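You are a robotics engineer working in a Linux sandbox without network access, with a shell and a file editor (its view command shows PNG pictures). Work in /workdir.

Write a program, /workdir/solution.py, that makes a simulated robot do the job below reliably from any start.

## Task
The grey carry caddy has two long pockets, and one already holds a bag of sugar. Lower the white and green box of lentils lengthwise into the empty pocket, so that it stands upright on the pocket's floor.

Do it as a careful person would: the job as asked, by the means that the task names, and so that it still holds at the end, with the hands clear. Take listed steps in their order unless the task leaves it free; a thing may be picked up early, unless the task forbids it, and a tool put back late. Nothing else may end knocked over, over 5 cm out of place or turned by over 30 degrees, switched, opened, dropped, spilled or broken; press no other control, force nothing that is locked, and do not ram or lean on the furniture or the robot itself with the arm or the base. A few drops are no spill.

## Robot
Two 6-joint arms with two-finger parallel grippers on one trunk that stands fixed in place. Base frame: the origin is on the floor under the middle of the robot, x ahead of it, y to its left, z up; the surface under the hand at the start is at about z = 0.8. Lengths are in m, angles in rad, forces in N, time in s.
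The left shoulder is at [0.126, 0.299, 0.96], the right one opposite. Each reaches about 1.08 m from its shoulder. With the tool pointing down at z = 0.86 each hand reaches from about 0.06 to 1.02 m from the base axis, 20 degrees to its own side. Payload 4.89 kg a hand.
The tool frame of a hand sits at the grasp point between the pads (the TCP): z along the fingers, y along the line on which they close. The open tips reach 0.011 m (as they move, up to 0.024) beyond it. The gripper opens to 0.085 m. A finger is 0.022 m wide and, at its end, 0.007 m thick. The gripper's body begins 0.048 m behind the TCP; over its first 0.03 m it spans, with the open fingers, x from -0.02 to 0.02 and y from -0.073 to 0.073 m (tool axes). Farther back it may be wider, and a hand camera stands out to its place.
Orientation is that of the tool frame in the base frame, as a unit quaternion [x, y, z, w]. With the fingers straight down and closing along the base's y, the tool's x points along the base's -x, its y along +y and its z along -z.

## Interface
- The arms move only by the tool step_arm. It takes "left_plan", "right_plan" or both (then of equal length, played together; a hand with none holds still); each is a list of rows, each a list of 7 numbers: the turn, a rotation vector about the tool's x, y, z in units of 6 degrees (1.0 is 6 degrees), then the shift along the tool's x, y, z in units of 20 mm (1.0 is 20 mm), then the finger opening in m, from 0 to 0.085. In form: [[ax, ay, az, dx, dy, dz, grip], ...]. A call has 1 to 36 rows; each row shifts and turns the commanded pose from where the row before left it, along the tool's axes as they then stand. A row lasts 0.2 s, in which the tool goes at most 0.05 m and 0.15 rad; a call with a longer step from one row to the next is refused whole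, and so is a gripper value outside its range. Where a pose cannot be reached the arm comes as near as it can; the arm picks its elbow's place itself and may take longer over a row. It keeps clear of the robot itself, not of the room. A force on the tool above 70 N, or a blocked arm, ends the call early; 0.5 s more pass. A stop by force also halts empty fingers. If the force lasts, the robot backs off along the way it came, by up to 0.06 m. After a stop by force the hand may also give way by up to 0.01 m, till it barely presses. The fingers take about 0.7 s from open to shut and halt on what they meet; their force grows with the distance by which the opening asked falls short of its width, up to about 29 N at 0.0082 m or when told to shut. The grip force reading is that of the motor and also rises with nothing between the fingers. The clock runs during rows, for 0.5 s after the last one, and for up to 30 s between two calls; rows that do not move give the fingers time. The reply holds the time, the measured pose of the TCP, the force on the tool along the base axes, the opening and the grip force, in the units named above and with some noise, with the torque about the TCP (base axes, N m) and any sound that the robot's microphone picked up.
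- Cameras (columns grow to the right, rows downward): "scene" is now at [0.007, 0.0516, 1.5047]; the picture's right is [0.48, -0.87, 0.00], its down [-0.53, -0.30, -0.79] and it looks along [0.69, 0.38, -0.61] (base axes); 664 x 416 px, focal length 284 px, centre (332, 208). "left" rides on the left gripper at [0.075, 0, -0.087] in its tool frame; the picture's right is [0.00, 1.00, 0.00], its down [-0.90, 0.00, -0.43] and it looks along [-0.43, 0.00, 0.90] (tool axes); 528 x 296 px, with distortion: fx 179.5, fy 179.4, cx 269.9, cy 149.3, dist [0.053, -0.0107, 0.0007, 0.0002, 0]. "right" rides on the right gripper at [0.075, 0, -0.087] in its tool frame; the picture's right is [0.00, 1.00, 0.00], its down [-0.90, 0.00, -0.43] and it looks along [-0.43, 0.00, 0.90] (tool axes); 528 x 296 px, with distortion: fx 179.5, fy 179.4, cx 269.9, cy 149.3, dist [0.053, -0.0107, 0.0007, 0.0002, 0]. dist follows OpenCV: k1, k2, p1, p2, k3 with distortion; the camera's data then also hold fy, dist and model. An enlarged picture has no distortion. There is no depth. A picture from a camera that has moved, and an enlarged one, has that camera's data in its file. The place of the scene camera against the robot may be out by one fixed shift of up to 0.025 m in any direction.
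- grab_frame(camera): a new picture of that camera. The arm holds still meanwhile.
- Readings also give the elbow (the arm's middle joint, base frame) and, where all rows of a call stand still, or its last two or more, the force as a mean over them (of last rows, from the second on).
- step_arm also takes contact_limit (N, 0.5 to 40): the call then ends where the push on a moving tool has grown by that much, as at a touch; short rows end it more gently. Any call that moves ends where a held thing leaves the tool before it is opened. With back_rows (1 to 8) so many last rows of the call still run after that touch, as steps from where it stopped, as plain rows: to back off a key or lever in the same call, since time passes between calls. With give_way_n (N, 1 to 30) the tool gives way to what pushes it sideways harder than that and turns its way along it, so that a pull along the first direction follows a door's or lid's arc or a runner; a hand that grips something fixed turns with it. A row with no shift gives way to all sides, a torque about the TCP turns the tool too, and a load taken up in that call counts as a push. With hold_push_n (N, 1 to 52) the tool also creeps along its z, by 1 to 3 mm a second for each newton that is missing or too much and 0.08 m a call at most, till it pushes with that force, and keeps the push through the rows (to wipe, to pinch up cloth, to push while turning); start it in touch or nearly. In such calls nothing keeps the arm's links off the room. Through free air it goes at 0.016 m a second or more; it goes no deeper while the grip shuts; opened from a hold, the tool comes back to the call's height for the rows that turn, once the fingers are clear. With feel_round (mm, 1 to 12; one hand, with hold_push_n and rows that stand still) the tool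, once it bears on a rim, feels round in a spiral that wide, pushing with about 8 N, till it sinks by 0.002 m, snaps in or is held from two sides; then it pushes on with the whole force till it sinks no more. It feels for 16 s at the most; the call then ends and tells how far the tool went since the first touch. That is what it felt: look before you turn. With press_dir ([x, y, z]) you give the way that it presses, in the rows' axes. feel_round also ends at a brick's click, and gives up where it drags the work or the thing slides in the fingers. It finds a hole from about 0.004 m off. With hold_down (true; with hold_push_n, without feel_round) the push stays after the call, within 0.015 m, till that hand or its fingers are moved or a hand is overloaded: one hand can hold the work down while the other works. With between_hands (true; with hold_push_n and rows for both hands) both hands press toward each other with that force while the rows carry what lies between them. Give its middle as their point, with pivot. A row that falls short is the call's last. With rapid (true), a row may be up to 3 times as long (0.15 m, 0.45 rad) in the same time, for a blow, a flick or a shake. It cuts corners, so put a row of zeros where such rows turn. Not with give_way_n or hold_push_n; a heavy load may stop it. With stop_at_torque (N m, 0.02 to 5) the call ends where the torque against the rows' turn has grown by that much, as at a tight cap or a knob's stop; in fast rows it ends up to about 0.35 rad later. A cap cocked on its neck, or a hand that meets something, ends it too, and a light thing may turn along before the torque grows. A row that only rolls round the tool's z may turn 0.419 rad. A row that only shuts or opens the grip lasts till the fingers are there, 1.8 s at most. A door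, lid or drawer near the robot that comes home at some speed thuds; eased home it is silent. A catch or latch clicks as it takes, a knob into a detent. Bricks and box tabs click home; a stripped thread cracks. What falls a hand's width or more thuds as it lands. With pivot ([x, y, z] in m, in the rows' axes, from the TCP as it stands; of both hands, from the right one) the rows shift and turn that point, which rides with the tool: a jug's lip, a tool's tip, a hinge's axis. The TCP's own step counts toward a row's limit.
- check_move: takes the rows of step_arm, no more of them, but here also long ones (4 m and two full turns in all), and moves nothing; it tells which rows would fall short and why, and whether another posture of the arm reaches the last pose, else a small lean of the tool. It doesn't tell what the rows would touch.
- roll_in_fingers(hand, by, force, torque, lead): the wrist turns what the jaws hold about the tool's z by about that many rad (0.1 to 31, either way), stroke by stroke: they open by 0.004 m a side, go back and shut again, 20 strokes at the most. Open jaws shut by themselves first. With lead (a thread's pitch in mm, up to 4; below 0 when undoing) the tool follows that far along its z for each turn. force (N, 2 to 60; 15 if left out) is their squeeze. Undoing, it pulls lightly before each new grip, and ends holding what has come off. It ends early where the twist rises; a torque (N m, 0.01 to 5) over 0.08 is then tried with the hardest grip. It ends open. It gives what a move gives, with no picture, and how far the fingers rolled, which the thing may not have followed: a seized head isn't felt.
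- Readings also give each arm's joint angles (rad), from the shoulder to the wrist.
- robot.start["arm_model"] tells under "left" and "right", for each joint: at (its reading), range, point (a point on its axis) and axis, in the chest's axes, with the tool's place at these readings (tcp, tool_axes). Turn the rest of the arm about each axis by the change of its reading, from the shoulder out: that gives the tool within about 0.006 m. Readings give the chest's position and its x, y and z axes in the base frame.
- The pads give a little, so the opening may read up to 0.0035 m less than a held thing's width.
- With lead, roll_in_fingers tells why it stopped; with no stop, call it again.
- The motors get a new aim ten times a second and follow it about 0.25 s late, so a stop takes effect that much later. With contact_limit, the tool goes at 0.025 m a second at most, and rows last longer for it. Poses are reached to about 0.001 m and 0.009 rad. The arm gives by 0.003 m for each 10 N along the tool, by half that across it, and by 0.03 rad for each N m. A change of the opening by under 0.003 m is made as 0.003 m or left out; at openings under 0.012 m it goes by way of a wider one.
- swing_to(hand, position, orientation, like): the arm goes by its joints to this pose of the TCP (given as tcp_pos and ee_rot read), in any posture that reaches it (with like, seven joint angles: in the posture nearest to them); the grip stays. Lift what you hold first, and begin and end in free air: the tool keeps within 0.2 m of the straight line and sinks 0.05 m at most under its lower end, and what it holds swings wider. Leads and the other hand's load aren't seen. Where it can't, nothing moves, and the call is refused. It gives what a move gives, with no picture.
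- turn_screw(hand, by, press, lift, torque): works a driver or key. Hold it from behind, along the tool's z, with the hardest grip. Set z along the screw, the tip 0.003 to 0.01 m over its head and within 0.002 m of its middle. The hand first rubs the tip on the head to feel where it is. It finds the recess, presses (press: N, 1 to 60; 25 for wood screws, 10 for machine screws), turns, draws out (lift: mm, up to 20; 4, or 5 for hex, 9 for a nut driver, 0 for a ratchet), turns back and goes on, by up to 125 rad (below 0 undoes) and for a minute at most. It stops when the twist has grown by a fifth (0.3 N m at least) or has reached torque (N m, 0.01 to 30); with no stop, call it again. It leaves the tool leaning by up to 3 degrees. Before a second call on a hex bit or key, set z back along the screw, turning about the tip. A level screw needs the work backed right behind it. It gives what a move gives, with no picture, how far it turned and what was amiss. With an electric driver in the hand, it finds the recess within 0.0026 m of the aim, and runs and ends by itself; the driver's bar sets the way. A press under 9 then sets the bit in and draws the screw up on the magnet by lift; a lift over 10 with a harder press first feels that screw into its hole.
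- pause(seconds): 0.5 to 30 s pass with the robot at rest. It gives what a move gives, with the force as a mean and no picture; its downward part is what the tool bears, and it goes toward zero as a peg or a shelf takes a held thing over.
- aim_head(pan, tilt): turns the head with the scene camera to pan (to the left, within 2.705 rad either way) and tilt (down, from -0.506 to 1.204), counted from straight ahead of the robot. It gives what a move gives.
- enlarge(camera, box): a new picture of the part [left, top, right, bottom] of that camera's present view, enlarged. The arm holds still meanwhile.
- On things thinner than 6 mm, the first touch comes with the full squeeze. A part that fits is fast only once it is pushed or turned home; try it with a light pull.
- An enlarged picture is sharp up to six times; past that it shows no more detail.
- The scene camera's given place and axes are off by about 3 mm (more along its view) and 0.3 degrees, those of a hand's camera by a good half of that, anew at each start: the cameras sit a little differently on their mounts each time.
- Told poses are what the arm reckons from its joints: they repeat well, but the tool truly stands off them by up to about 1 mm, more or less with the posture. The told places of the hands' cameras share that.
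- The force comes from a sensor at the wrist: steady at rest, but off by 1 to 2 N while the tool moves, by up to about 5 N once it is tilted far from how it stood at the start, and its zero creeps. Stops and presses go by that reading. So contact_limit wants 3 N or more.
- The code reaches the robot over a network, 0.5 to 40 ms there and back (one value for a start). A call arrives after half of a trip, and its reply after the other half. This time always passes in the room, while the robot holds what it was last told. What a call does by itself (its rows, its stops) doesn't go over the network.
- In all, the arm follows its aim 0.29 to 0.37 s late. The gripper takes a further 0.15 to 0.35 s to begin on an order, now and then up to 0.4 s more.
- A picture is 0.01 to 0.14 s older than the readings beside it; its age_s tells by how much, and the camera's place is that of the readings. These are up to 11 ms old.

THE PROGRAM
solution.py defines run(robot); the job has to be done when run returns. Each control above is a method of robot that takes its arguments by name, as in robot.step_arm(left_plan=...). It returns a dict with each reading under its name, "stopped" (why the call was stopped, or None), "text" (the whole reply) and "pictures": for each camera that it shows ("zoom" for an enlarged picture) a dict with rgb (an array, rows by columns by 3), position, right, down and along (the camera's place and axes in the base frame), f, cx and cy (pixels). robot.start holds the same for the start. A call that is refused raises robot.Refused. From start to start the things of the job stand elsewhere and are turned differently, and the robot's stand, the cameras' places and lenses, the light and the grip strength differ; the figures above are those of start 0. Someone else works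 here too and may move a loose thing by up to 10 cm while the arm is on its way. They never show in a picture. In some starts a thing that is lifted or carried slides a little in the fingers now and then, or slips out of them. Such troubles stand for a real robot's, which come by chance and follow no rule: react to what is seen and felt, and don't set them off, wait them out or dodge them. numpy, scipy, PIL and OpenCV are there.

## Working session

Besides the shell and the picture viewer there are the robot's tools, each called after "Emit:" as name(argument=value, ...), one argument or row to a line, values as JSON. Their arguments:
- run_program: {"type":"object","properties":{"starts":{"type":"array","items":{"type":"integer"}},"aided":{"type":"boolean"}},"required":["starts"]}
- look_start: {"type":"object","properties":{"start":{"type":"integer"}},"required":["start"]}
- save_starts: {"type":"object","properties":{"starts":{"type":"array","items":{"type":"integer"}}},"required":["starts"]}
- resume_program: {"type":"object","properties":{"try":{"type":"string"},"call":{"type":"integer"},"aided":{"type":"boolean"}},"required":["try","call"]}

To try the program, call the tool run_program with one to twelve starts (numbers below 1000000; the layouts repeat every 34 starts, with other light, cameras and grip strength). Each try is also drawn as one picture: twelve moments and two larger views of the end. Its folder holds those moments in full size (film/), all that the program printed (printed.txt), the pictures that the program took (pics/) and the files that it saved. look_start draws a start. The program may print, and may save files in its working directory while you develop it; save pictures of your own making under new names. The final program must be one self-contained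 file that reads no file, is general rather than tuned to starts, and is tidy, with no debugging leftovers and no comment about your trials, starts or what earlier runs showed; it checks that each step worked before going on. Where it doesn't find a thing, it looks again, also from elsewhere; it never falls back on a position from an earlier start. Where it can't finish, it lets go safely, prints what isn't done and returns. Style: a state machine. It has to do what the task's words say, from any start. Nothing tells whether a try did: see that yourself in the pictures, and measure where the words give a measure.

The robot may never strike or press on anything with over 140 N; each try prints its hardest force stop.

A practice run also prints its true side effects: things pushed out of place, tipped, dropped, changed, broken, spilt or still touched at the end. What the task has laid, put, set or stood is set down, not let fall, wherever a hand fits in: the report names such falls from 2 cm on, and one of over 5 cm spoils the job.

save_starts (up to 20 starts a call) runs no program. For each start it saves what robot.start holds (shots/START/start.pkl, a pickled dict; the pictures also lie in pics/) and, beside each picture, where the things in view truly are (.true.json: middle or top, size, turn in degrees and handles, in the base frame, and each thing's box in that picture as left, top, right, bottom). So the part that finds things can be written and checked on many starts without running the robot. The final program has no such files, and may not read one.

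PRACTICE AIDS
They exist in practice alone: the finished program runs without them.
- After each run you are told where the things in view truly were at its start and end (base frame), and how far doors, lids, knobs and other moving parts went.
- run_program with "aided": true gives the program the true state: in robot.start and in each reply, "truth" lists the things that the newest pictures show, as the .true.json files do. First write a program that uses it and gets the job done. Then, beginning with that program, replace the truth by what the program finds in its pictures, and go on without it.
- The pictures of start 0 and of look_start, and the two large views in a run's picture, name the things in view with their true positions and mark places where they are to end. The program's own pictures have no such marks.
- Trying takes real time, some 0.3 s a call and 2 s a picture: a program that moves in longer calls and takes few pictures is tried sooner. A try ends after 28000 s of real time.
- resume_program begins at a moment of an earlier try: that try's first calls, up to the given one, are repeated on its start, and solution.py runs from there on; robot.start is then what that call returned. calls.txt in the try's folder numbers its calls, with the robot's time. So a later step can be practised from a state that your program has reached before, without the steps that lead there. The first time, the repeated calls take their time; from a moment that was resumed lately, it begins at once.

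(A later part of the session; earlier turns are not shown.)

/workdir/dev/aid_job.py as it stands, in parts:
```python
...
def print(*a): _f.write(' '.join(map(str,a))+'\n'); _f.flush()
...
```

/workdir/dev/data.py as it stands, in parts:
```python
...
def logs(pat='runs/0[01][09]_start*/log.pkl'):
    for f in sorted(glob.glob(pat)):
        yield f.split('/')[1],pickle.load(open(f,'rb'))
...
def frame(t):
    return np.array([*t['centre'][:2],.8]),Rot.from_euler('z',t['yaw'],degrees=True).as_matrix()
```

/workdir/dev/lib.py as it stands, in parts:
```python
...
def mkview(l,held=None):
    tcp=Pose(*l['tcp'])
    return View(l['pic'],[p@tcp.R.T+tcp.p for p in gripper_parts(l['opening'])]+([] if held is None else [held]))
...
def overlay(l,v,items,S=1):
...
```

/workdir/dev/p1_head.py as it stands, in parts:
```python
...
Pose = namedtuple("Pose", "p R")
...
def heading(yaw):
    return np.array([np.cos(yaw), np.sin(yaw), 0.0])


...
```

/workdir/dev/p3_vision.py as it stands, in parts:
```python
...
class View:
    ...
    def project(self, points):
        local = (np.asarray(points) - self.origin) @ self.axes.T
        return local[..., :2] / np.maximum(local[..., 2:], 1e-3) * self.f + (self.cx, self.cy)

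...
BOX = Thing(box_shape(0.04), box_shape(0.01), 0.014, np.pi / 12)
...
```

```bash
cd /workdir && cat dev/p3_vision.py
```

```text
# ------------------------------------------------------------------ vision

WHITE, GREEN, DARK, GREY, WOOD = range(5)
BINS = 8
EDGE_FLOOR = (0.45, 0.33, 0.22)

Fit = namedtuple("Fit", "pose score")


def ramp(value, zero, one):
    return np.clip((value - zero) / (one - zero), 0, 1)


def sample(maps, layer, u, v):
    """Bilinear look-up in a stack of maps."""
    _, height, width = maps.shape
    u, v = np.clip(u, 0, width - 1.001), np.clip(v, 0, height - 1.001)
    col, row = u.astype(np.int32), v.astype(np.int32)
    a, b = u - col, v - row
    flat, at = maps.ravel(), (layer * height + row) * width + col
    return ((flat[at] * (1 - a) + flat[at + 1] * a) * (1 - b)
            + (flat[at + width] * (1 - a) + flat[at + width + 1] * a) * b)


def block(xs, ys, zs):
    return np.array([[x, y, z] for x in xs for y in ys for z in zs])


def gripper_parts(opening):
    """Convex pieces that cover the gripper, in the tool's axes."""
    parts = [block((-0.038, 0.038), (-0.04, 0.04), (-0.075, -0.06))]
    for side in (-1, 1):
        inner = side * opening / 2
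        tip = 0.025 - 1.8 * opening ** 2
        parts.append(block((-0.012, 0.012), (inner - side * 0.001, inner + side * 0.012), (tip - 0.04, tip)))
        parts.append(np.vstack([
            block((-0.02, 0.02), (inner - side * 0.002, inner + side * 0.032), [tip - 0.044]),
            block((-0.014, 0.014), [inner + side * 0.012], [tip - 0.028]),
            block((-0.02, 0.02), (side * 0.005, side * 0.07), [-0.08])]))
    return parts


class View:
    """A picture made ready for fitting: maps of colours and of oriented edges."""

    def __init__(self, picture, hidden=()):
        self.origin = np.array(picture["position"], float)
        self.axes = np.array([picture["right"], picture["down"], picture["along"]], float)
        self.f, self.cx, self.cy = picture["f"], picture["cx"] - 0.5, picture["cy"] - 0.5
        rgb = np.asarray(picture["rgb"], np.float32)
        seen = np.ones(rgb.shape[:2], np.float32)
        if "dist" in picture:
            lens = np.array([[self.f, 0, self.cx], [0, picture["fy"], self.cy], [0, 0, 1]])
            plain = np.array([[self.f, 0, self.cx], [0, self.f, self.cy], [0, 0, 1]])
            maps = cv2.initUndistortRectifyMap(lens, np.array(picture["dist"], float), None, plain,
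                                               seen.shape[::-1], cv2.CV_32FC1)
            rgb = cv2.remap(rgb, *maps, cv2.INTER_LINEAR, borderMode=cv2.BORDER_REPLICATE)
            seen = cv2.remap(seen, *maps, cv2.INTER_NEAREST)
        for part in hidden:
            part = part[(part - self.origin) @ self.axes[2] > 0.005]
            cv2.fillConvexPoly(seen, cv2.convexHull(self.project(part).round().astype(np.int32)), 0)
        self.seen = cv2.erode(seen, np.ones((5, 5)), borderValue=0)

        log = np.log(cv2.GaussianBlur(rgb, (0, 0), 0.8) + 8)
        self.light, red, self.yellow = log.mean(2), log[..., 0] - log[..., 1], log[..., 1] - log[..., 2]
        level = self.light - np.median(self.light[self.seen > 0])
        neutral = ramp(red, 0.36, 0.2) * ramp(red, -0.3, -0.15) * ramp(np.abs(self.yellow - 0.05), 0.32, 0.18)
        colours = [neutral * ramp(level, -0.2, 0.35),
                   ramp(red, -0.1, -0.3) * ramp(np.abs(self.yellow - 0.04), 0.36, 0.2),
                   ramp(level, 0.3, -0.3) * ramp(red, 0.42, 0.28),
                   neutral * ramp(level, -1.1, -0.7) * ramp(level, 1.0, 0.7),
                   ramp(red, 0.15, 0.3) * ramp(self.yellow, 0.02, 0.15)]
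        self.colours = np.array([(2 * c - 1) * self.seen for c in colours], np.float32)

        channels = np.dstack([self.light, 1.5 * red, self.yellow])
        gx, gy = (cv2.Sobel(channels, cv2.CV_32F, *order, scale=1 / 8) for order in ((1, 0), (0, 1)))
        across = np.array([np.linalg.norm(gx * np.cos(a) + gy * np.sin(a), axis=2)
                           for a in np.arange(BINS) * np.pi / BINS], np.float32)
        peak = cv2.dilate(across.max(0), np.ones((5, 5)))
        edges = np.maximum(across - np.roll(across, BINS // 2, 0), 0) / (peak + 0.03) * self.seen
        self.edges = []
        for size, floor in zip((5, 3, 1), EDGE_FLOOR):
            wide = [cv2.GaussianBlur(cv2.dilate(e, np.ones((size, size))), (0, 0), 0.3 + 0.3 * size) for e in edges]
            self.edges.append((np.array(wide) - floor) * self.seen)

    def project(self, points):
        local = (np.asarray(points) - self.origin) @ self.axes.T
        return local[..., :2] / np.maximum(local[..., 2:], 1e-3) * self.f + (self.cx, self.cy)

    def read(self, layer, points):
        """A map's values at the pixels on which points fall."""
        uv = self.project(points)
        return sample(layer[None], 0, uv[..., 0], uv[..., 1])


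class Shape:
    """Sample points on a thing's edges and coloured faces, with the sides they are seen from."""

    def __init__(self, spacing):
        self.spacing, self.lines, self.spots = spacing, [], []

    def shares(self, a, b):
        count = max(1, round(np.linalg.norm(np.subtract(b, a)) / self.spacing))
        return (np.arange(count) + 0.5) / count

    def line(self, a, b, one=UP, other=UP, crease=1.0):
        """An edge between two faces. It counts by crease where both of them are seen."""
        a, run = np.array(a, float), np.subtract(b, a)
        shares, length = self.shares(a, b), np.linalg.norm(run)
        self.lines += [(*a + s * run, *run / length, *one, *other, crease, length / len(shares)) for s in shares]

    def patch(self, corner, first, second, normal, colour, weight=1.0):
        """A parallelogram of one colour, given by a corner and its two neighbours."""
        corner = np.array(corner, float)
        u, v = first - corner, second - corner
        points = [corner + s * u + t * v for s in self.shares(corner, first) for t in self.shares(corner, second)]
        area = weight * np.linalg.norm(np.cross(u, v)) / len(points)
        self.spots += [(*point, *normal, colour, area) for point in points]

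    def shell(self, rings):
        """The edges of an open-topped body, from its outlines at rising heights."""
        rings = np.array(rings, float)
        onward = np.roll(rings, -1, axis=1)
        walls = np.cross(onward[:-1] - rings[:-1], rings[1:] - rings[:-1])
        walls /= np.linalg.norm(walls, axis=2, keepdims=True)
        for k in range(rings.shape[1]):
            self.line(rings[0, k], onward[0, k], walls[0, k], -UP, 0.5)
            self.line(rings[-1, k], onward[-1, k], walls[-1, k], UP, 1.0)
            for j in range(len(walls)):
                self.line(rings[j, k], rings[j + 1, k], walls[j, k], walls[j, k - 1], 0.0)
                if j:
                    self.line(rings[j, k], onward[j, k], walls[j, k], walls[j - 1, k], 0.0)

    def finish(self):
        self.lines, self.spots = np.array(self.lines, np.float32), np.array(self.spots, np.float32)
        return self

    def score(self, view, places, axes, level):
        """How well each of many poses agrees with a view; what is not seen counts nothing."""
        rotation = (view.axes @ axes).astype(np.float32)
        shift = ((places - view.origin) @ view.axes.T).astype(np.float32)[:, :, None]
        eye = np.einsum("kij,ki->kj", axes, view.origin - places).astype(np.float32)

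        def image(points):
            local = rotation @ points.T + shift
            depth = np.maximum(local[:, 2], 0.01)
            return local[:, 0] / depth, local[:, 1] / depth, depth

        def facing(points, normals):
            return eye @ normals.T - (points * normals).sum(1)

        def pixel(x, y):
            return x * view.f + view.cx, y * view.f + view.cy

        points, runs = self.lines[:, :3], self.lines[:, 3:6]
        x, y, depth = image(points)
        run = rotation @ runs.T
        dx, dy = run[:, 0] - x * run[:, 2], run[:, 1] - y * run[:, 2]
        bins = np.round(np.arctan2(dx, -dy) * (BINS / np.pi)).astype(np.int32) % BINS
        one, other = facing(points, self.lines[:, 6:9]) > 0, facing(points, self.lines[:, 9:12]) > 0
        weight = ((one ^ other) + (one & other) * self.lines[:, 12]) * self.lines[:, 13]
        weight *= np.hypot(dx, dy) / np.hypot(1, np.hypot(x, y))
        edges = (weight * sample(view.edges[level], bins, *pixel(x, y))).sum(1) / (weight.sum(1) + 1e-9)

        points = self.spots[:, :3]
        x, y, depth = image(points)
        weight = np.maximum(facing(points, self.spots[:, 3:6]), 0) * self.spots[:, 7]
        colours = weight * sample(view.colours, self.spots[:, 6].astype(np.int32), *pixel(x, y))
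        return edges + 0.3 * colours.sum(1) / (weight.sum(1) + 1e-9)

    def scores(self, views, places, axes, level):
        return np.concatenate([
            sum(self.score(view, places[k:k + 2000], axes[k:k + 2000], level) for view in views)
            for k in range(0, len(places), 2000)])


def outline(x, y, z, radius=0.0):
    """A level rectangle, counter-clockwise, with its corners rounded."""
    angles = np.linspace(0, np.pi / 2, 3) if radius else [0.0]
    return [(sx * (x - radius), sy * (y - radius), z) + radius * heading(a + k * np.pi / 2)
            for k, (sx, sy) in enumerate(((1, 1), (-1, 1), (-1, -1), (1, -1))) for a in angles]


def box_shape(spacing):
    shape = Shape(spacing)
    shape.shell([outline(BOX_X, BOX_Y, 0), outline(BOX_X + 0.001, BOX_Y + 0.001, SHOULDER / 2),
                 outline(BOX_X, BOX_Y, SHOULDER), outline(MOUTH_X, MOUTH_Y, BOX_TOP)])
    for s in (-1, 1):
        y, x, front, side = -s * BOX_Y, s * BOX_X, (0, -s, 0), (s, 0, 0)
        shape.line((-x, y, 0.066), (-s * 0.014, y, 0.066), front, front)
        shape.patch((-s * 0.051, y, 0.006), (-s * 0.019, y, 0.006), (-s * 0.051, y, 0.06), front, GREEN, 3)
        shape.patch((-0.051, y, 0.072), (0.051, y, 0.072), (-0.051, y, 0.162), front, WHITE)
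        shape.patch((x, -0.018, 0.02), (x, 0.018, 0.02), (x, -0.018, 0.162), side, WHITE)
    shape.patch((-0.046, -0.012, BOX_TOP), (0.046, -0.012, BOX_TOP), (-0.046, 0.012, BOX_TOP), UP, DARK)
    return shape.finish()


def caddy_shape(spacing):
    shape = Shape(spacing)
    shape.shell([outline(FOOT_X, FOOT_Y, 0, 0.022), outline(RIM_X - 0.004, RIM_Y - 0.004, RIM_Z - 0.01, 0.028)])
    shape.lines = [line for line in shape.lines if line[2] < RIM_Z - 0.011]
    for inset in (0, 0.006):
        rim = outline(RIM_X - inset, RIM_Y - inset, RIM_Z, 0.03 - inset)
        for a, b in zip(rim, rim[1:] + rim[:1]):
            shape.line(a, b, crease=0.7 if inset else 1.0)
    for s in (-1, 1):
        y = s * HANDLE_Y
        ridge = [(-PLATE_X, y, PLATE_Z), (-HANDLE_X, y, HANDLE_Z), (HANDLE_X, y, HANDLE_Z), (PLATE_X, y, PLATE_Z)]
        for a, b in zip(ridge, ridge[1:]):
            shape.line(a, b, crease=0.6)
        shape.patch((s * 0.168, -0.1, 0.015), (s * 0.168, 0.1, 0.015), (s * 0.168, -0.1, 0.1), (s, 0, 0), GREY)
        shape.patch((-0.15, s * 0.118, 0.015), (0.15, s * 0.118, 0.015), (-0.15, s * 0.118, 0.1), (0, s, 0), GREY)
    shape.patch((-0.165, -0.115, RIM_Z), (0.165, -0.115, RIM_Z), (-0.165, 0.115, RIM_Z), UP, GREY)
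    return shape.finish()


# A stance is a way to rest on a level surface: the thing's pose over the middle
# of its footprint, and the turn after which it looks the same again.
Stance = namedtuple("Stance", "rest period")
Thing = namedtuple("Thing", "rough fine step twist")

UPRIGHT = Stance(Pose(np.zeros(3), np.eye(3)), np.pi)
ON_ITS_BACK = Stance(Pose(np.array([BOX_TOP / 2, 0, BOX_Y]), np.array([[0, 0, -1.0], [-1, 0, 0], [0, 1, 0]])), 2 * np.pi)
ON_ITS_SIDE = Stance(Pose(np.array([BOX_TOP / 2, 0, BOX_X]), np.array([[0, 0, -1.0], [0, 1, 0], [1, 0, 0]])), 2 * np.pi)
BOX = Thing(box_shape(0.04), box_shape(0.01), 0.014, np.pi / 12)
CADDY = Thing(caddy_shape(0.07), caddy_shape(0.018), 0.018, np.pi / 24)


def resting(stance, plans, height):
    """Places and axes of a thing for rows of (x, y, yaw)."""
    spin = turn(UP, plans[:, 2])
    return np.column_stack([plans[:, :2], np.full(len(plans), height)]) + spin @ stance.rest.p, spin @ stance.rest.R


def climb(rate, start, steps, rounds):
    """Pattern search for the best rated vector near start."""
    best, steps = np.array(start, float), np.array(steps, float)
    around = np.array(np.meshgrid(*[(0, -1, 1)] * len(best))).reshape(len(best), -1).T
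    for _ in range(rounds):
        for _ in range(6):
            rated = rate(best + around * steps)
            best = best + around[rated.argmax()] * steps
            if rated.argmax() == 0:
                break
        steps /= 2
    return best, float(rated.max())


def refine(thing, stance, views, plan, height=TABLE, rough=True):
    """The best fit near (x, y, yaw). Its pose is the frame of the thing's footprint."""
    steps = np.array([thing.step, thing.step, thing.twist])
    for level, share, rounds in ((0, 0.5, 1), (1, 0.25, 1), (2, 0.12, 3))[0 if rough else 1:]:
        plan, score = climb(lambda plans: thing.fine.scores(views, *resting(stance, plans, height), level),
                            plan, steps * share, rounds)
    return Fit(Pose(np.array([*plan[:2], height]), turn(UP, plan[2])), score)


def search(thing, stance, views, low, high, height=TABLE, step=None, keep=6):
    """The best fit within a rectangle of the table, in any turn."""
    step = step or thing.step
    plans = block(np.arange(low[0], high[0], step), np.arange(low[1], high[1], step),
                  np.arange(0, stance.period - 1e-6, thing.twist))
    for shape, count in ((thing.rough, 1500), (thing.fine, 300)):
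        plans = plans[np.argsort(-shape.scores(views, *resting(stance, plans, height), 0))[:count]]
    fits = []
    while len(plans) and len(fits) < keep:
        fits.append(refine(thing, stance, views, plans[0], height))
        apart = np.linalg.norm(plans[:, :2] - plans[0, :2], axis=1) > 2.1 * step
        plans = plans[apart | (np.abs(wrap(plans[:, 2] - plans[0, 2], stance.period)) > 1.5 * thing.twist)]
    return max(fits, key=lambda fit: fit.score)
```

```bash
cd /workdir && cat dev/aid_job.py dev/lib.py dev/data.py dev/t2.py
```

```text
import pickle
LOG=[]
_f=open('notes.txt','w')
def print(*a): _f.write(' '.join(map(str,a))+'\n'); _f.flush()
def tr(r,name):
    t=[t for t in r['truth'] if t['name']==name]
    return t[0] if t else None
def tpose(t):
    return Pose(np.array([*t['centre'][:2],TABLE]),turn(UP,np.radians(t['yaw'])))
def grasp_on(box, lean):
    reach = (GRIP_DEPTH - (BOX_TOP - GRIP_Z) * np.cos(lean)) / np.sin(lean)
    return leaning(box, MOUTH_X - reach, GRIP_Z, lean)
def run(robot):
    r=dict(robot.start); arms={n:Arm(robot,n,r) for n in ('left','right')}
    known={}
    def shot(a,tag):
        p=a.picture()
        k=tr(r,'caddy')
        if k and not tr(r,'carry caddy'):
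            r['truth']=list(r['truth'])+[dict(name='carry caddy',centre=list(np.round(np.array(k['top'])-.0585*heading(np.radians(k['yaw']+90)),4).tolist()),yaw=k['yaw'])]
        for t in r['truth']: known[t['name']]=t
        LOG.append(dict(tag=tag,cam=a.name,pic=dict(p),truth={t['name']:t for t in r['truth']},tcp=tuple(a.pose),opening=a.opening))
        b=tr(r,'lentils box');c=tr(r,'carry caddy')
        print(tag,r['clock'],b and (b['centre'],b['yaw'],b['tilt']),c and (c['centre'],c['yaw']),a.opening,a.reading('force'))
    try:
        O=Pose(np.array([0,0,TABLE]),np.eye(3))
        for a in arms.values(): a.travel(leaning(O,-.47,.55,.15,a.side*.33))
        for a in arms.values(): shot(a,'survey')
        cad=tpose(known['carry caddy'])
        if cad.R[:,0]@heading(1.0)<0: cad=reversed_end(cad)
        a=arms['left' if cad.p[1]>.5 else 'right']; idle=arms['right' if cad.p[1]>.5 else 'left']
        idle.travel(leaning(O,-.40,.55,.15,idle.side*.5))
        a.travel(leaning(cad,.29,.42,.58)); shot(a,'caddy')
        if known['lentils box']['tilt']>10: return
        lean=np.radians(50)
        for attempt in range(4):
            box=tpose(known['lentils box'])
            opts=[b for b in (box,reversed_end(box)) if all(a.joints(p) is not None for p in (grasp_on(b,lean),leaning(b,.073,.34,.3),shifted(grasp_on(b,lean),-.1*grasp_on(b,lean).R[:,2])))]
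            box=max(opts,key=lambda b:b.R[:,0]@cad.R[:,0])
            a.travel(leaning(box,.073,.34,.3)); shot(a,'look')
            if np.linalg.norm(tpose(known['lentils box']).p-box.p)>.004: continue
            g=grasp_on(box,lean)
            a.move(shifted(g,-.1*g.R[:,2])); shot(a,'pre')
            if np.linalg.norm(tpose(known['lentils box']).p-box.p)>.004: continue
            a.move(g,step=.02); shot(a,'at')
            f0=a.force(); a.set_grip(SHUT); shot(a,'shut')
            st=a.try_move(shifted(g,UP*CARRY_Z),step=.02); print(st,a.force()-f0); shot(a,'lifted')
            if st:
                a.set_grip(OPEN); a.move(shifted(a.pose,-.08*g.R[:,2])); continue
            break
        hold=compose(invert(box),g)
        cad2=tpose(known['carry caddy']); cad=cad2 if cad2.R[:,0]@cad.R[:,0]>0 else reversed_end(cad2)
        spot=compose(cad,Pose(np.array([-SPOT_X,-SPOT_Y,FLOOR_Z]),np.eye(3))); down=compose(spot,hold)
        over=shifted(down,UP*CARRY_Z)
        a.move(shifted(over,-.14*cad.R[:,0]),step=.03,twist=.1); shot(a,'standoff')
        a.move(over,step=.02); shot(a,'over'); f0=a.force()
        st=a.try_move(shifted(down,-UP*.005),step=.02,contact_limit=4); print(st and st[:60],a.pose.p-down.p,a.force()-f0); shot(a,'down')
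        a.set_grip(a.opening+.012); print('open',a.opening,a.force()-f0); shot(a,'released')
        a.move(shifted(a.pose,-.08*down.R[:,2]),step=.02); shot(a,'back')
        a.set_grip(OPEN); a.move(leaning(cad,.29,.42,.58)); shot(a,'final')
    except Trouble as e: print('TROUBLE',e)
    finally: pickle.dump(LOG,open('log.pkl','wb'))
from data import *
import time
exec(open('dev/p1_head.py').read()+open('dev/p2_arm.py').read()+open('dev/p3_vision.py').read())
def mkview(l,held=None):
    tcp=Pose(*l['tcp'])
    return View(l['pic'],[p@tcp.R.T+tcp.p for p in gripper_parts(l['opening'])]+([] if held is None else [held]))
def err(fit,t,period=np.pi,dy=0):
    return np.round([*(fit.pose.p[:2]-t['centre'][:2])*1000,np.degrees(wrap(yaw_of(fit.pose.R[:,0])-np.radians(t['yaw']+dy),period))],1).tolist()
def overlay(l,v,items,S=1):
    pic=l['pic'];im=pic['rgb'][:,:,::-1].copy()
    if 'dist' in pic: im=cv2.undistort(im,np.array([[v.f,0,v.cx],[0,v.f,v.cy],[0,0,1]]),np.array(pic['dist']))
    im[v.seen==0]=im[v.seen==0]//2+np.array([60,0,60],np.uint8)
    im=cv2.resize(im,None,fx=S,fy=S,interpolation=cv2.INTER_CUBIC)
    for shape,pose in items:
        Ln=shape.lines;eye=pose.R.T@(v.origin-pose.p)
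        a=((eye-Ln[:,:3])*Ln[:,6:9]).sum(1)>0;b=((eye-Ln[:,:3])*Ln[:,9:12]).sum(1)>0
        w=(a^b)+(a&b)*Ln[:,12]
        for p in (v.project(Ln[w>0,:3]@pose.R.T+pose.p)+.5)*S-.5:
            if np.abs(p).max()<5000: cv2.circle(im,tuple(np.round(p*4).astype(int)),3,(0,255,0),-1,cv2.LINE_AA,2)
    return im
import pickle,glob,sys,cv2,numpy as np
sys.path.insert(0,'dev')
from scipy.spatial.transform import Rotation as Rot
def logs(pat='runs/0[01][09]_start*/log.pkl'):
    for f in sorted(glob.glob(pat)):
        yield f.split('/')[1],pickle.load(open(f,'rb'))
def first(L,name):
    for l in L:
        if name in l['truth']: return l['truth'][name]
def frame(t):
    return np.array([*t['centre'][:2],.8]),Rot.from_euler('z',t['yaw'],degrees=True).as_matrix()
from lib import *
rng=np.random.default_rng(0)
res={};ims=[]
def loc(fit,t,l):
    p,R=frame(t)
    if R[:,0]@l['tcp'][1][:,0]>0: R=R*[-1,-1,1]
    return [*(R.T@(fit.pose.p-p))[:2]*1000,np.degrees(wrap(yaw_of(fit.pose.R[:,0])-np.radians(t['yaw']),np.pi)),fit.score*100]
for n,L in logs():
    tc=first(L,'carry caddy');tb=None
    for l in L:
        tb=l['truth'].get('lentils box',tb);tc=l['truth'].get('carry caddy',tc);tag=l['tag']
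        pl=lambda t:np.array([*t['centre'][:2],np.radians(t['yaw'])])+rng.normal(size=3)*[.003,.003,.02]
        held=None
        if tag in('standoff','over','back'):
            R=turn(UP,np.radians(tb['yaw']));held=block((-.06,.06),(-.026,.026),(-.088,.088))@R.T+tb['centre']
        v=mkview(l,held)
        if tag in('caddy','standoff','over','final','back'):
            f=refine(CADDY,UPRIGHT,[v],pl(tc));res.setdefault('C '+tag,[]).append(loc(f,tc,l))
            if n=='010_start22' and tag in ('caddy','standoff'): ims.append(overlay(l,v,[(CADDY.fine,f.pose)],2)[:,200:860])
        if tag in('look','pre','at','final','back'):
            v=mkview(l)
            f=refine(BOX,UPRIGHT,[v],pl(tb),height=.804 if tag in('final','back') else .8);res.setdefault('B '+tag,[]).append(loc(f,tb,l))
            if n=='010_start22' and tag in ('look','pre','at'): ims.append(overlay(l,v,[(BOX.fine,f.pose)],2)[:,440:640])
np.set_printoptions(precision=1,suppress=True)
for k,r in res.items():
    r=np.array(r);print(k,len(r),'mean',r.mean(0),'sd',r.std(0),'min',r.min(0),'max',r.max(0))
cv2.imwrite('pics/a.png',np.hstack(ims))
```

```bash
cd /workdir && cat > dev/t3.py <<'E'
from lib import *
n=sys.argv[1]
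L=pickle.load(open(f'runs/{n}/log.pkl','rb'))
ims=[]
for l in L:
    if l['tag'] in sys.argv[2].split(','):
        im=l['pic']['rgb'][:,:,::-1].copy(); cv2.putText(im,l['tag'],(5,15),0,.5,(0,0,255),1); ims.append(im)
while len(ims)%3: ims.append(ims[0]*0)
cv2.imwrite('pics/a.png',np.vstack([np.hstack(ims[i:i+3]) for i in range(0,len(ims),3)]))
E
python dev/t3.py 010_start22 caddy,look,pre,at,shut,lifted,standoff,over,down,released,back,final
```

```text
(no output)
```

View /workdir/pics/a.png

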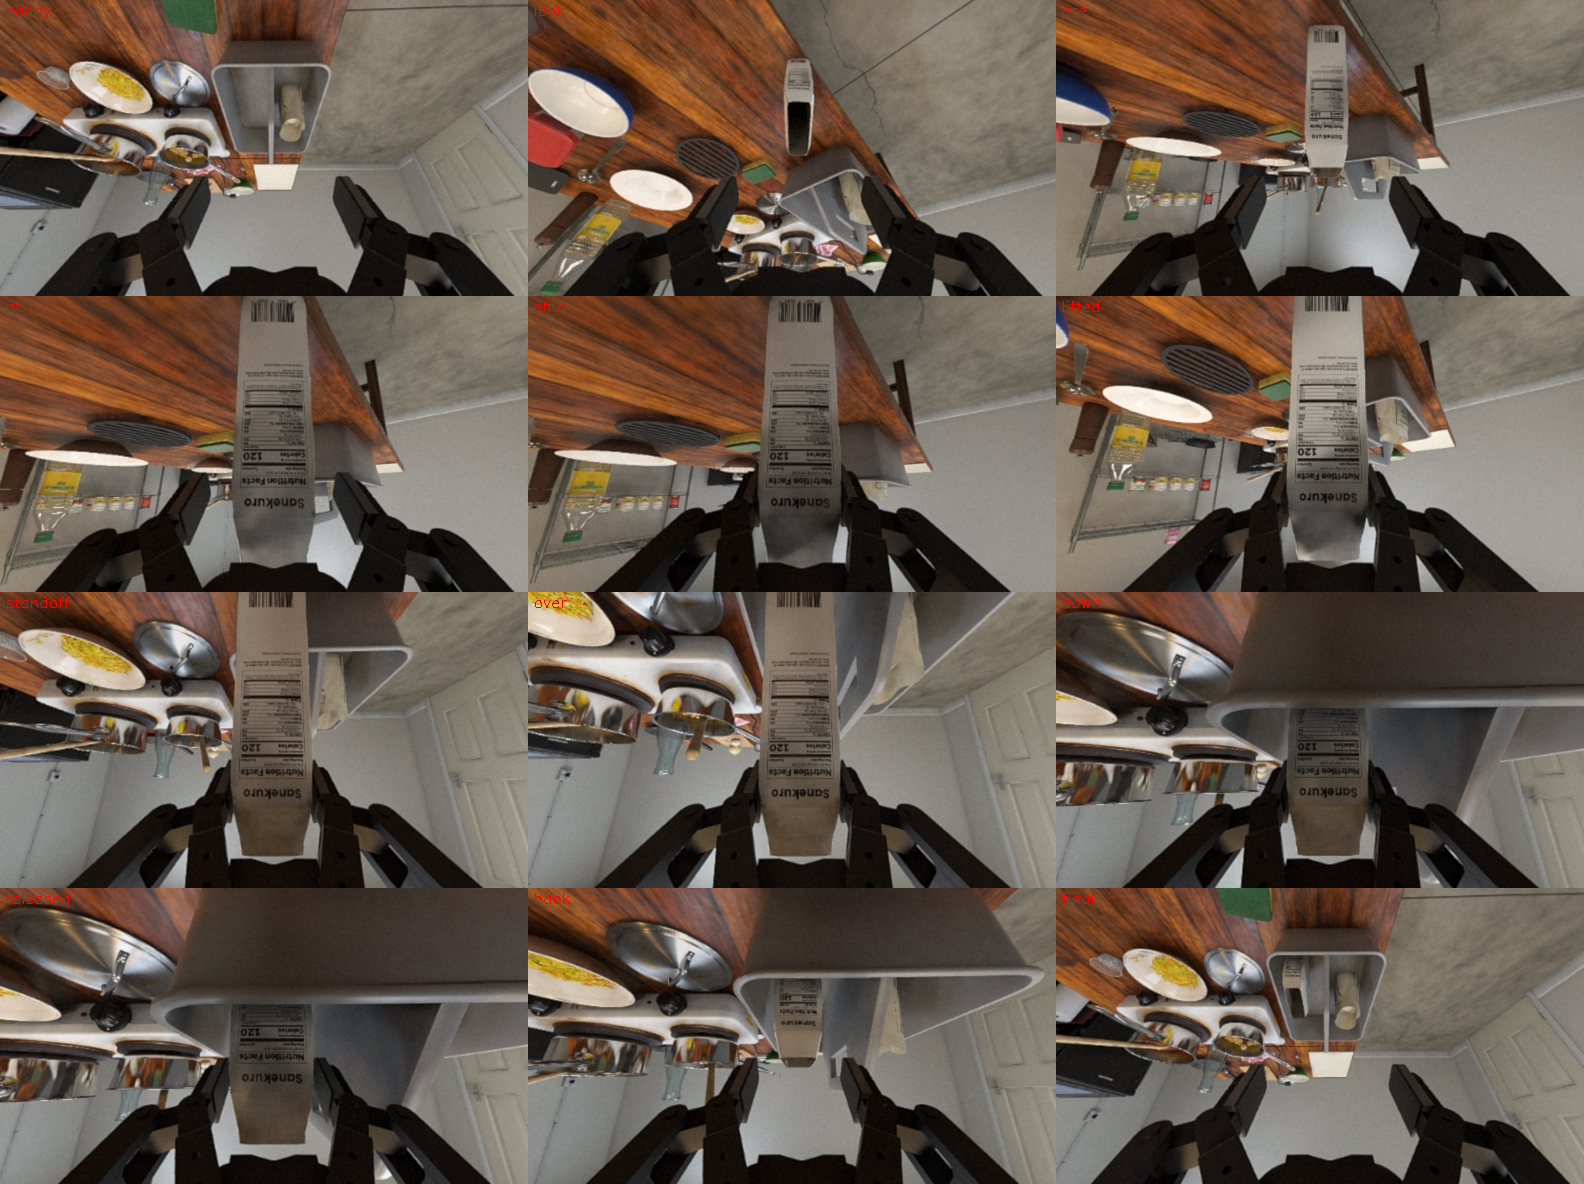

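```bash
cd /workdir && cat > dev/t4.py <<'E'
from lib import *
import json
out={}
for s in range(34):
    T={}
    for f in glob.glob(f'shots/{s}/**/*.true.json',recursive=True):
        d=json.load(open(f))
        for t in (d if isinstance(d,list) else d.get('things',d.get('truth',[]))): T[t['name']]=t
    b=T.get('lentils box');c=T.get('carry caddy');k=T.get('caddy')
    if not c and k: c=dict(centre=(np.array(k['top'])-.0585*heading(np.radians(k['yaw']+90))).round(3).tolist(),yaw=k['yaw'])
    out[s]=(b,c,T)
    print(s,b and (np.round(b['centre'][:2],2).tolist(),round(b['yaw'])),c and (np.round(c['centre'][:2],2).tolist(),round(c['yaw'])),[(n[:5],np.round(t.get('centre',t.get('top'))[:2],2).tolist()) for n,t in T.items() if n not in('lentils box','carry caddy','caddy') and 'sugar' not in n and np.hypot(*(np.array(t.get('centre',t.get('top'))[:2])-b['centre'][:2]))<.25] if b else '')
pickle.dump(out,open('dev/layouts.pkl','wb'))
E
python dev/t4.py; cat runs/010_start30/notes.txt runs/010_start5/notes.txt | cut -c1-200
```

```text
0 ([0.4, 0.35], 99) ([0.49, 0.7], -90) [('cutle', [0.56, 0.35])]
1 ([0.58, -0.19], 36) ([0.91, 0.15], -135) [('cutle', [0.72, -0.15])]
2 ([0.73, 0.01], -88) ([0.95, 0.18], -135) []
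3 ([0.48, -0.25], -138) ([0.91, 0.15], -135) []
4 ([0.56, -0.17], -164) ([0.91, 0.15], -135) []
5 ([0.46, -0.21], 102) ([0.88, 0.11], -135) [('cutle', [0.68, -0.18])]
6 ([0.59, -0.07], -115) ([0.95, 0.18], -135) [('cutle', [0.75, -0.11])]
7 ([0.54, -0.09], 139) None [('cutle', [0.72, -0.15])]
8 ([0.46, -0.08], -42) ([0.88, 0.18], -135) [('cutle', [0.68, -0.11])]
9 ([0.52, -0.26], 91) None [('cerea', [0.64, -0.46])]
10 ([0.36, -0.29], 48) ([0.88, 0.11], -135) []
11 ([0.67, 0.03], -57) ([0.88, 0.18], -135) [('spong', [0.83, -0.09]), ('cutle', [0.68, -0.11])]
12 ([0.71, 0.05], -1) ([0.91, 0.22], -135) [('spong', [0.86, -0.06]), ('cutle', [0.72, -0.08])]
13 ([0.57, -0.16], 6) ([0.88, 0.18], -135) [('trive', [0.8, -0.24]), ('cutle', [0.68, -0.11])]
14 ([0.48, -0.36], -25) ([0.91, 0.15], -135) [('cerea', [0.64, -0.46]), ('tumbl', [0.51, -0.53])]
15 ([0.39, 0.12], 136) ([0.49, 0.7], -90) []
16 ([0.61, -0.29], 142) ([0.91, 0.15], -135) [('cerea', [0.64, -0.46]), ('trive', [0.83, -0.28])]
17 ([0.66, -0.22], 12) ([0.91, 0.15], -135) [('cerea', [0.64, -0.46]), ('trive', [0.83, -0.28]), ('spong', [0.86, -0.13])]
18 ([0.41, -0.21], -143) ([0.88, 0.11], -135) []
19 ([0.56, -0.26], 126) ([0.91, 0.15], -135) [('cerea', [0.64, -0.46])]
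20 ([0.59, -0.19], 14) ([0.95, 0.18], -135) [('cutle', [0.75, -0.11])]
21 ([0.62, -0.31], 7) None [('cerea', [0.68, -0.5])]
22 ([0.53, -0.07], -173) ([0.88, 0.11], -135) [('cutle', [0.68, -0.18])]
23 ([0.44, -0.18], -46) ([0.88, 0.18], -135) [('cutle', [0.68, -0.11])]
24 ([0.67, -0.08], -158) ([0.95, 0.11], -135) []
25 ([0.52, 0.03], -133) ([0.49, 0.7], -90) [('tumbl', [0.68, -0.06]), ('cerea', [0.73, 0.08])]
26 ([0.55, -0.2], 165) None []
27 ([0.56, -0.13], -111) ([0.88, 0.18], -135) [('cutle', [0.68, -0.11])]
28 ([0.38, 0.36], 156) ([0.49, 0.7], -90) []
29 ([0.68, -0.1], -133) ([0.95, 0.18], -135) [('trive', [0.87, -0.24])]
30 ([0.44, 0.4], 158) ([0.49, 0.7], -90) [('spong', [0.65, 0.47])]
31 ([0.45, -0.21], 43) ([0.88, 0.18], -135) []
32 ([0.45, -0.22], -128) ([0.88, 0.18], -135) []
33 ([0.55, -0.05], 15) ([0.91, 0.15], -135) [('cutle', [0.72, -0.15])]
survey 7.2 ([0.444, 0.396, 0.885], 158.0, 0) ([0.4895, 0.7, 0.804], -90.0) 0.0853 [ 0.1 -0.7 -0.8]
survey 7.2 ([0.444, 0.396, 0.885], 158.0, 0) ([0.4895, 0.7, 0.804], -90.0) 0.0853 [ 0.8 -0.4  0.4]
caddy 12.8 ([0.444, 0.396, 0.885], 158.0, 0) ([0.4895, 0.7, 0.804], -90.0) 0.0853 [-1.1 -0.6  1.5]
look 15.7 ([0.444, 0.396, 0.885], 158.0, 0) ([0.49, 0.7, 0.905], -90.0) 0.0853 [ 0.7 -0.4  0.3]
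pre 17.7 ([0.444, 0.396, 0.885], 158.0, 0) ([0.49, 0.7, 0.905], -90.0) 0.0853 [1.1 0.  0. ]
at 20.0 ([0.444, 0.396, 0.885], 158.0, 0) ([0.49, 0.7, 0.905], -90.0) 0.0853 [0.6 0.1 0.1]
shut 23.4 ([0.444, 0.397, 0.885], 158.0, 0) ([0.49, 0.7, 0.905], -90.0) 0.0473 [ 1.1 -0.8  0. ]
None [ 0.17 -0.07 -3.03]
lifted 27.1 ([0.447, 0.394, 0.985], 159.0, 1) ([0.49, 0.7, 0.905], -90.0) 0.0424 [ 1.   0.  -3.1]
standoff 30.6 ([0.559, 0.465, 0.988], 91.0, 3) ([0.49, 0.7, 0.905], -90.0) 0.0424 [-1.7 -0.7 -2.2]
TROUBLE stopped in row 6 (left hand): the held thing left the tool; the commanded pose is now the measured one
survey 6.2 ([0.46, -0.212, 0.885], 102.0, 0) None 0.0851 [ 0.  -0.7  0.1]
survey 6.2 ([0.46, -0.212, 0.885], 102.0, 0) ([0.8766, 0.1134, 0.804], -135.0) 0.0851 [-0.1  0.1 -0.8]
caddy 10.8 ([0.46, -0.212, 0.885], 102.0, 0) ([0.8766, 0.1134, 0.804], -135.0) 0.0851 [ 0.3 -1.5 -1. ]
look 13.5 ([0.46, -0.212, 0.885], 102.0, 0) None 0.0851 [ 1.3 -0.3 -0.8]
pre 15.5 ([0.46, -0.212, 0.885], 102.0, 0) None 0.0851 [ 2.2 -1.2 -1.4]
at 17.7 ([0.46, -0.212, 0.885], 102.0, 0) None 0.0851 [ 2.2 -1.4 -1.9]
shut 20.8 ([0.46, -0.212, 0.885], 102.0, 0) None 0.0471 [ 1.1 -1.1  2.1]
None [-0.38  0.15 -3.32]
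lifted 24.4 ([0.46, -0.212, 1.04], 103.0, 0) None 0.0471 [ 1.9 -1.1 -5. ]
TROUBLE stopped in row 12 (right hand): the held thing left the tool; the commanded pose is now the measured one
```

```bash
cd /workdir && python - <<'E'
import cv2,numpy as np,glob
ims=[cv2.imread(glob.glob(f'shots/{s}/pics/*scene.png')[0]) for s in (0,23,4,14)]
cv2.imwrite('pics/a.png',np.vstack([np.hstack(ims[:2]),np.hstack(ims[2:])]))
E
```

```text
(no output)
```

View /workdir/pics/a.png

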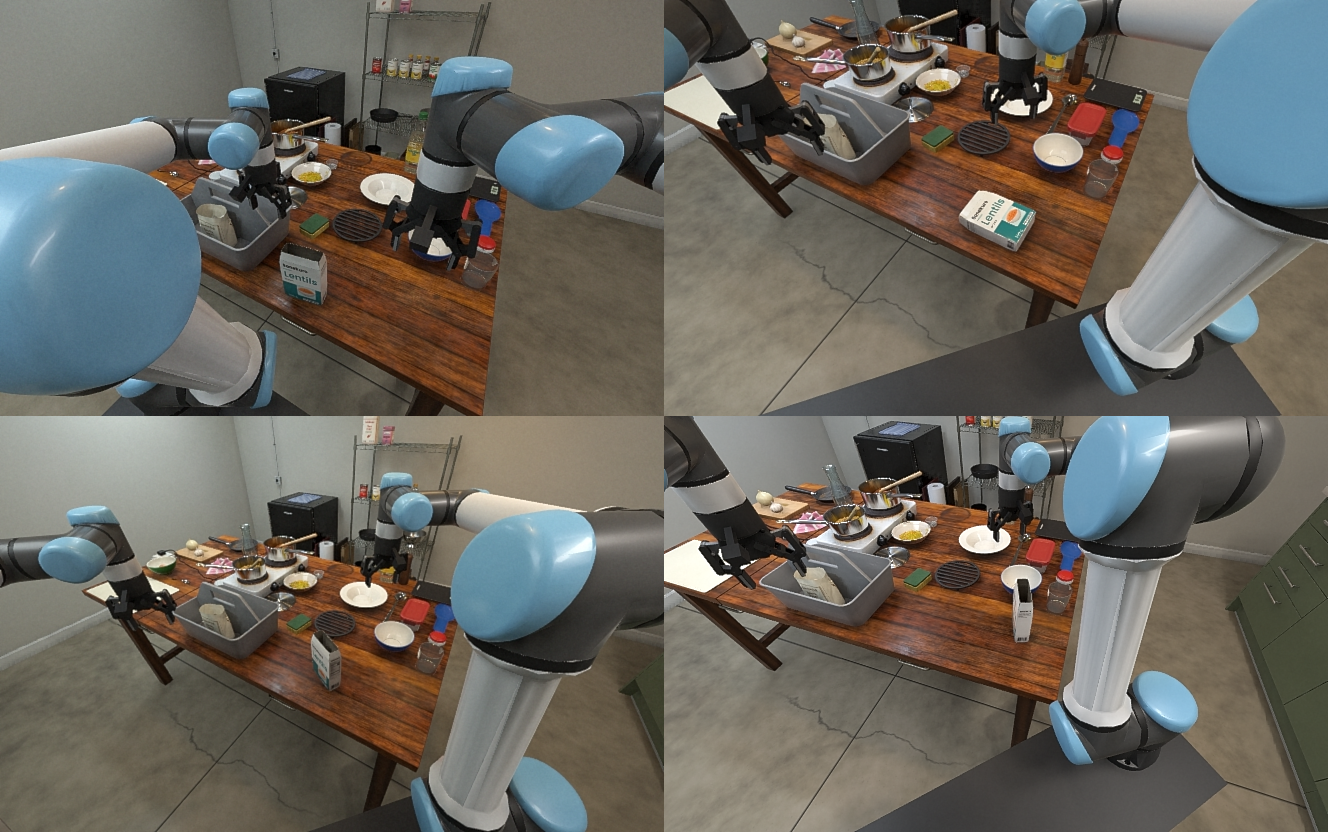

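```bash
cd /workdir && cat > dev/t5.py <<'E'
from lib import *
ims=[];ims2=[]
for n,L in logs():
    if n not in ('010_start22','010_start1','010_start7','010_start25','010_start12'): continue
    tb=None
    for l in L:
        tb=l['truth'].get('lentils box',tb)
        if l['tag'] in('look','pre'):
            v=mkview(l);p=Pose(*frame(tb))
            im=overlay(l,v,[(BOX.fine,p)],4)
            c=(v.project(p.p+[0,0,.1])*4).astype(int)
            im=cv2.copyMakeBorder(im,400,400,400,400,0)
            (ims if l['tag']=='look' else ims2).append(im[c[1]+400-(220 if l['tag']=='look' else 420):c[1]+400+(330 if l['tag']=='look' else 280),c[0]+400-130:c[0]+400+130])
cv2.imwrite('pics/a.png',np.vstack([np.hstack(ims[:5]),np.hstack(ims2[:5])]))
E
python dev/t5.py
```

```text
(no output)
```

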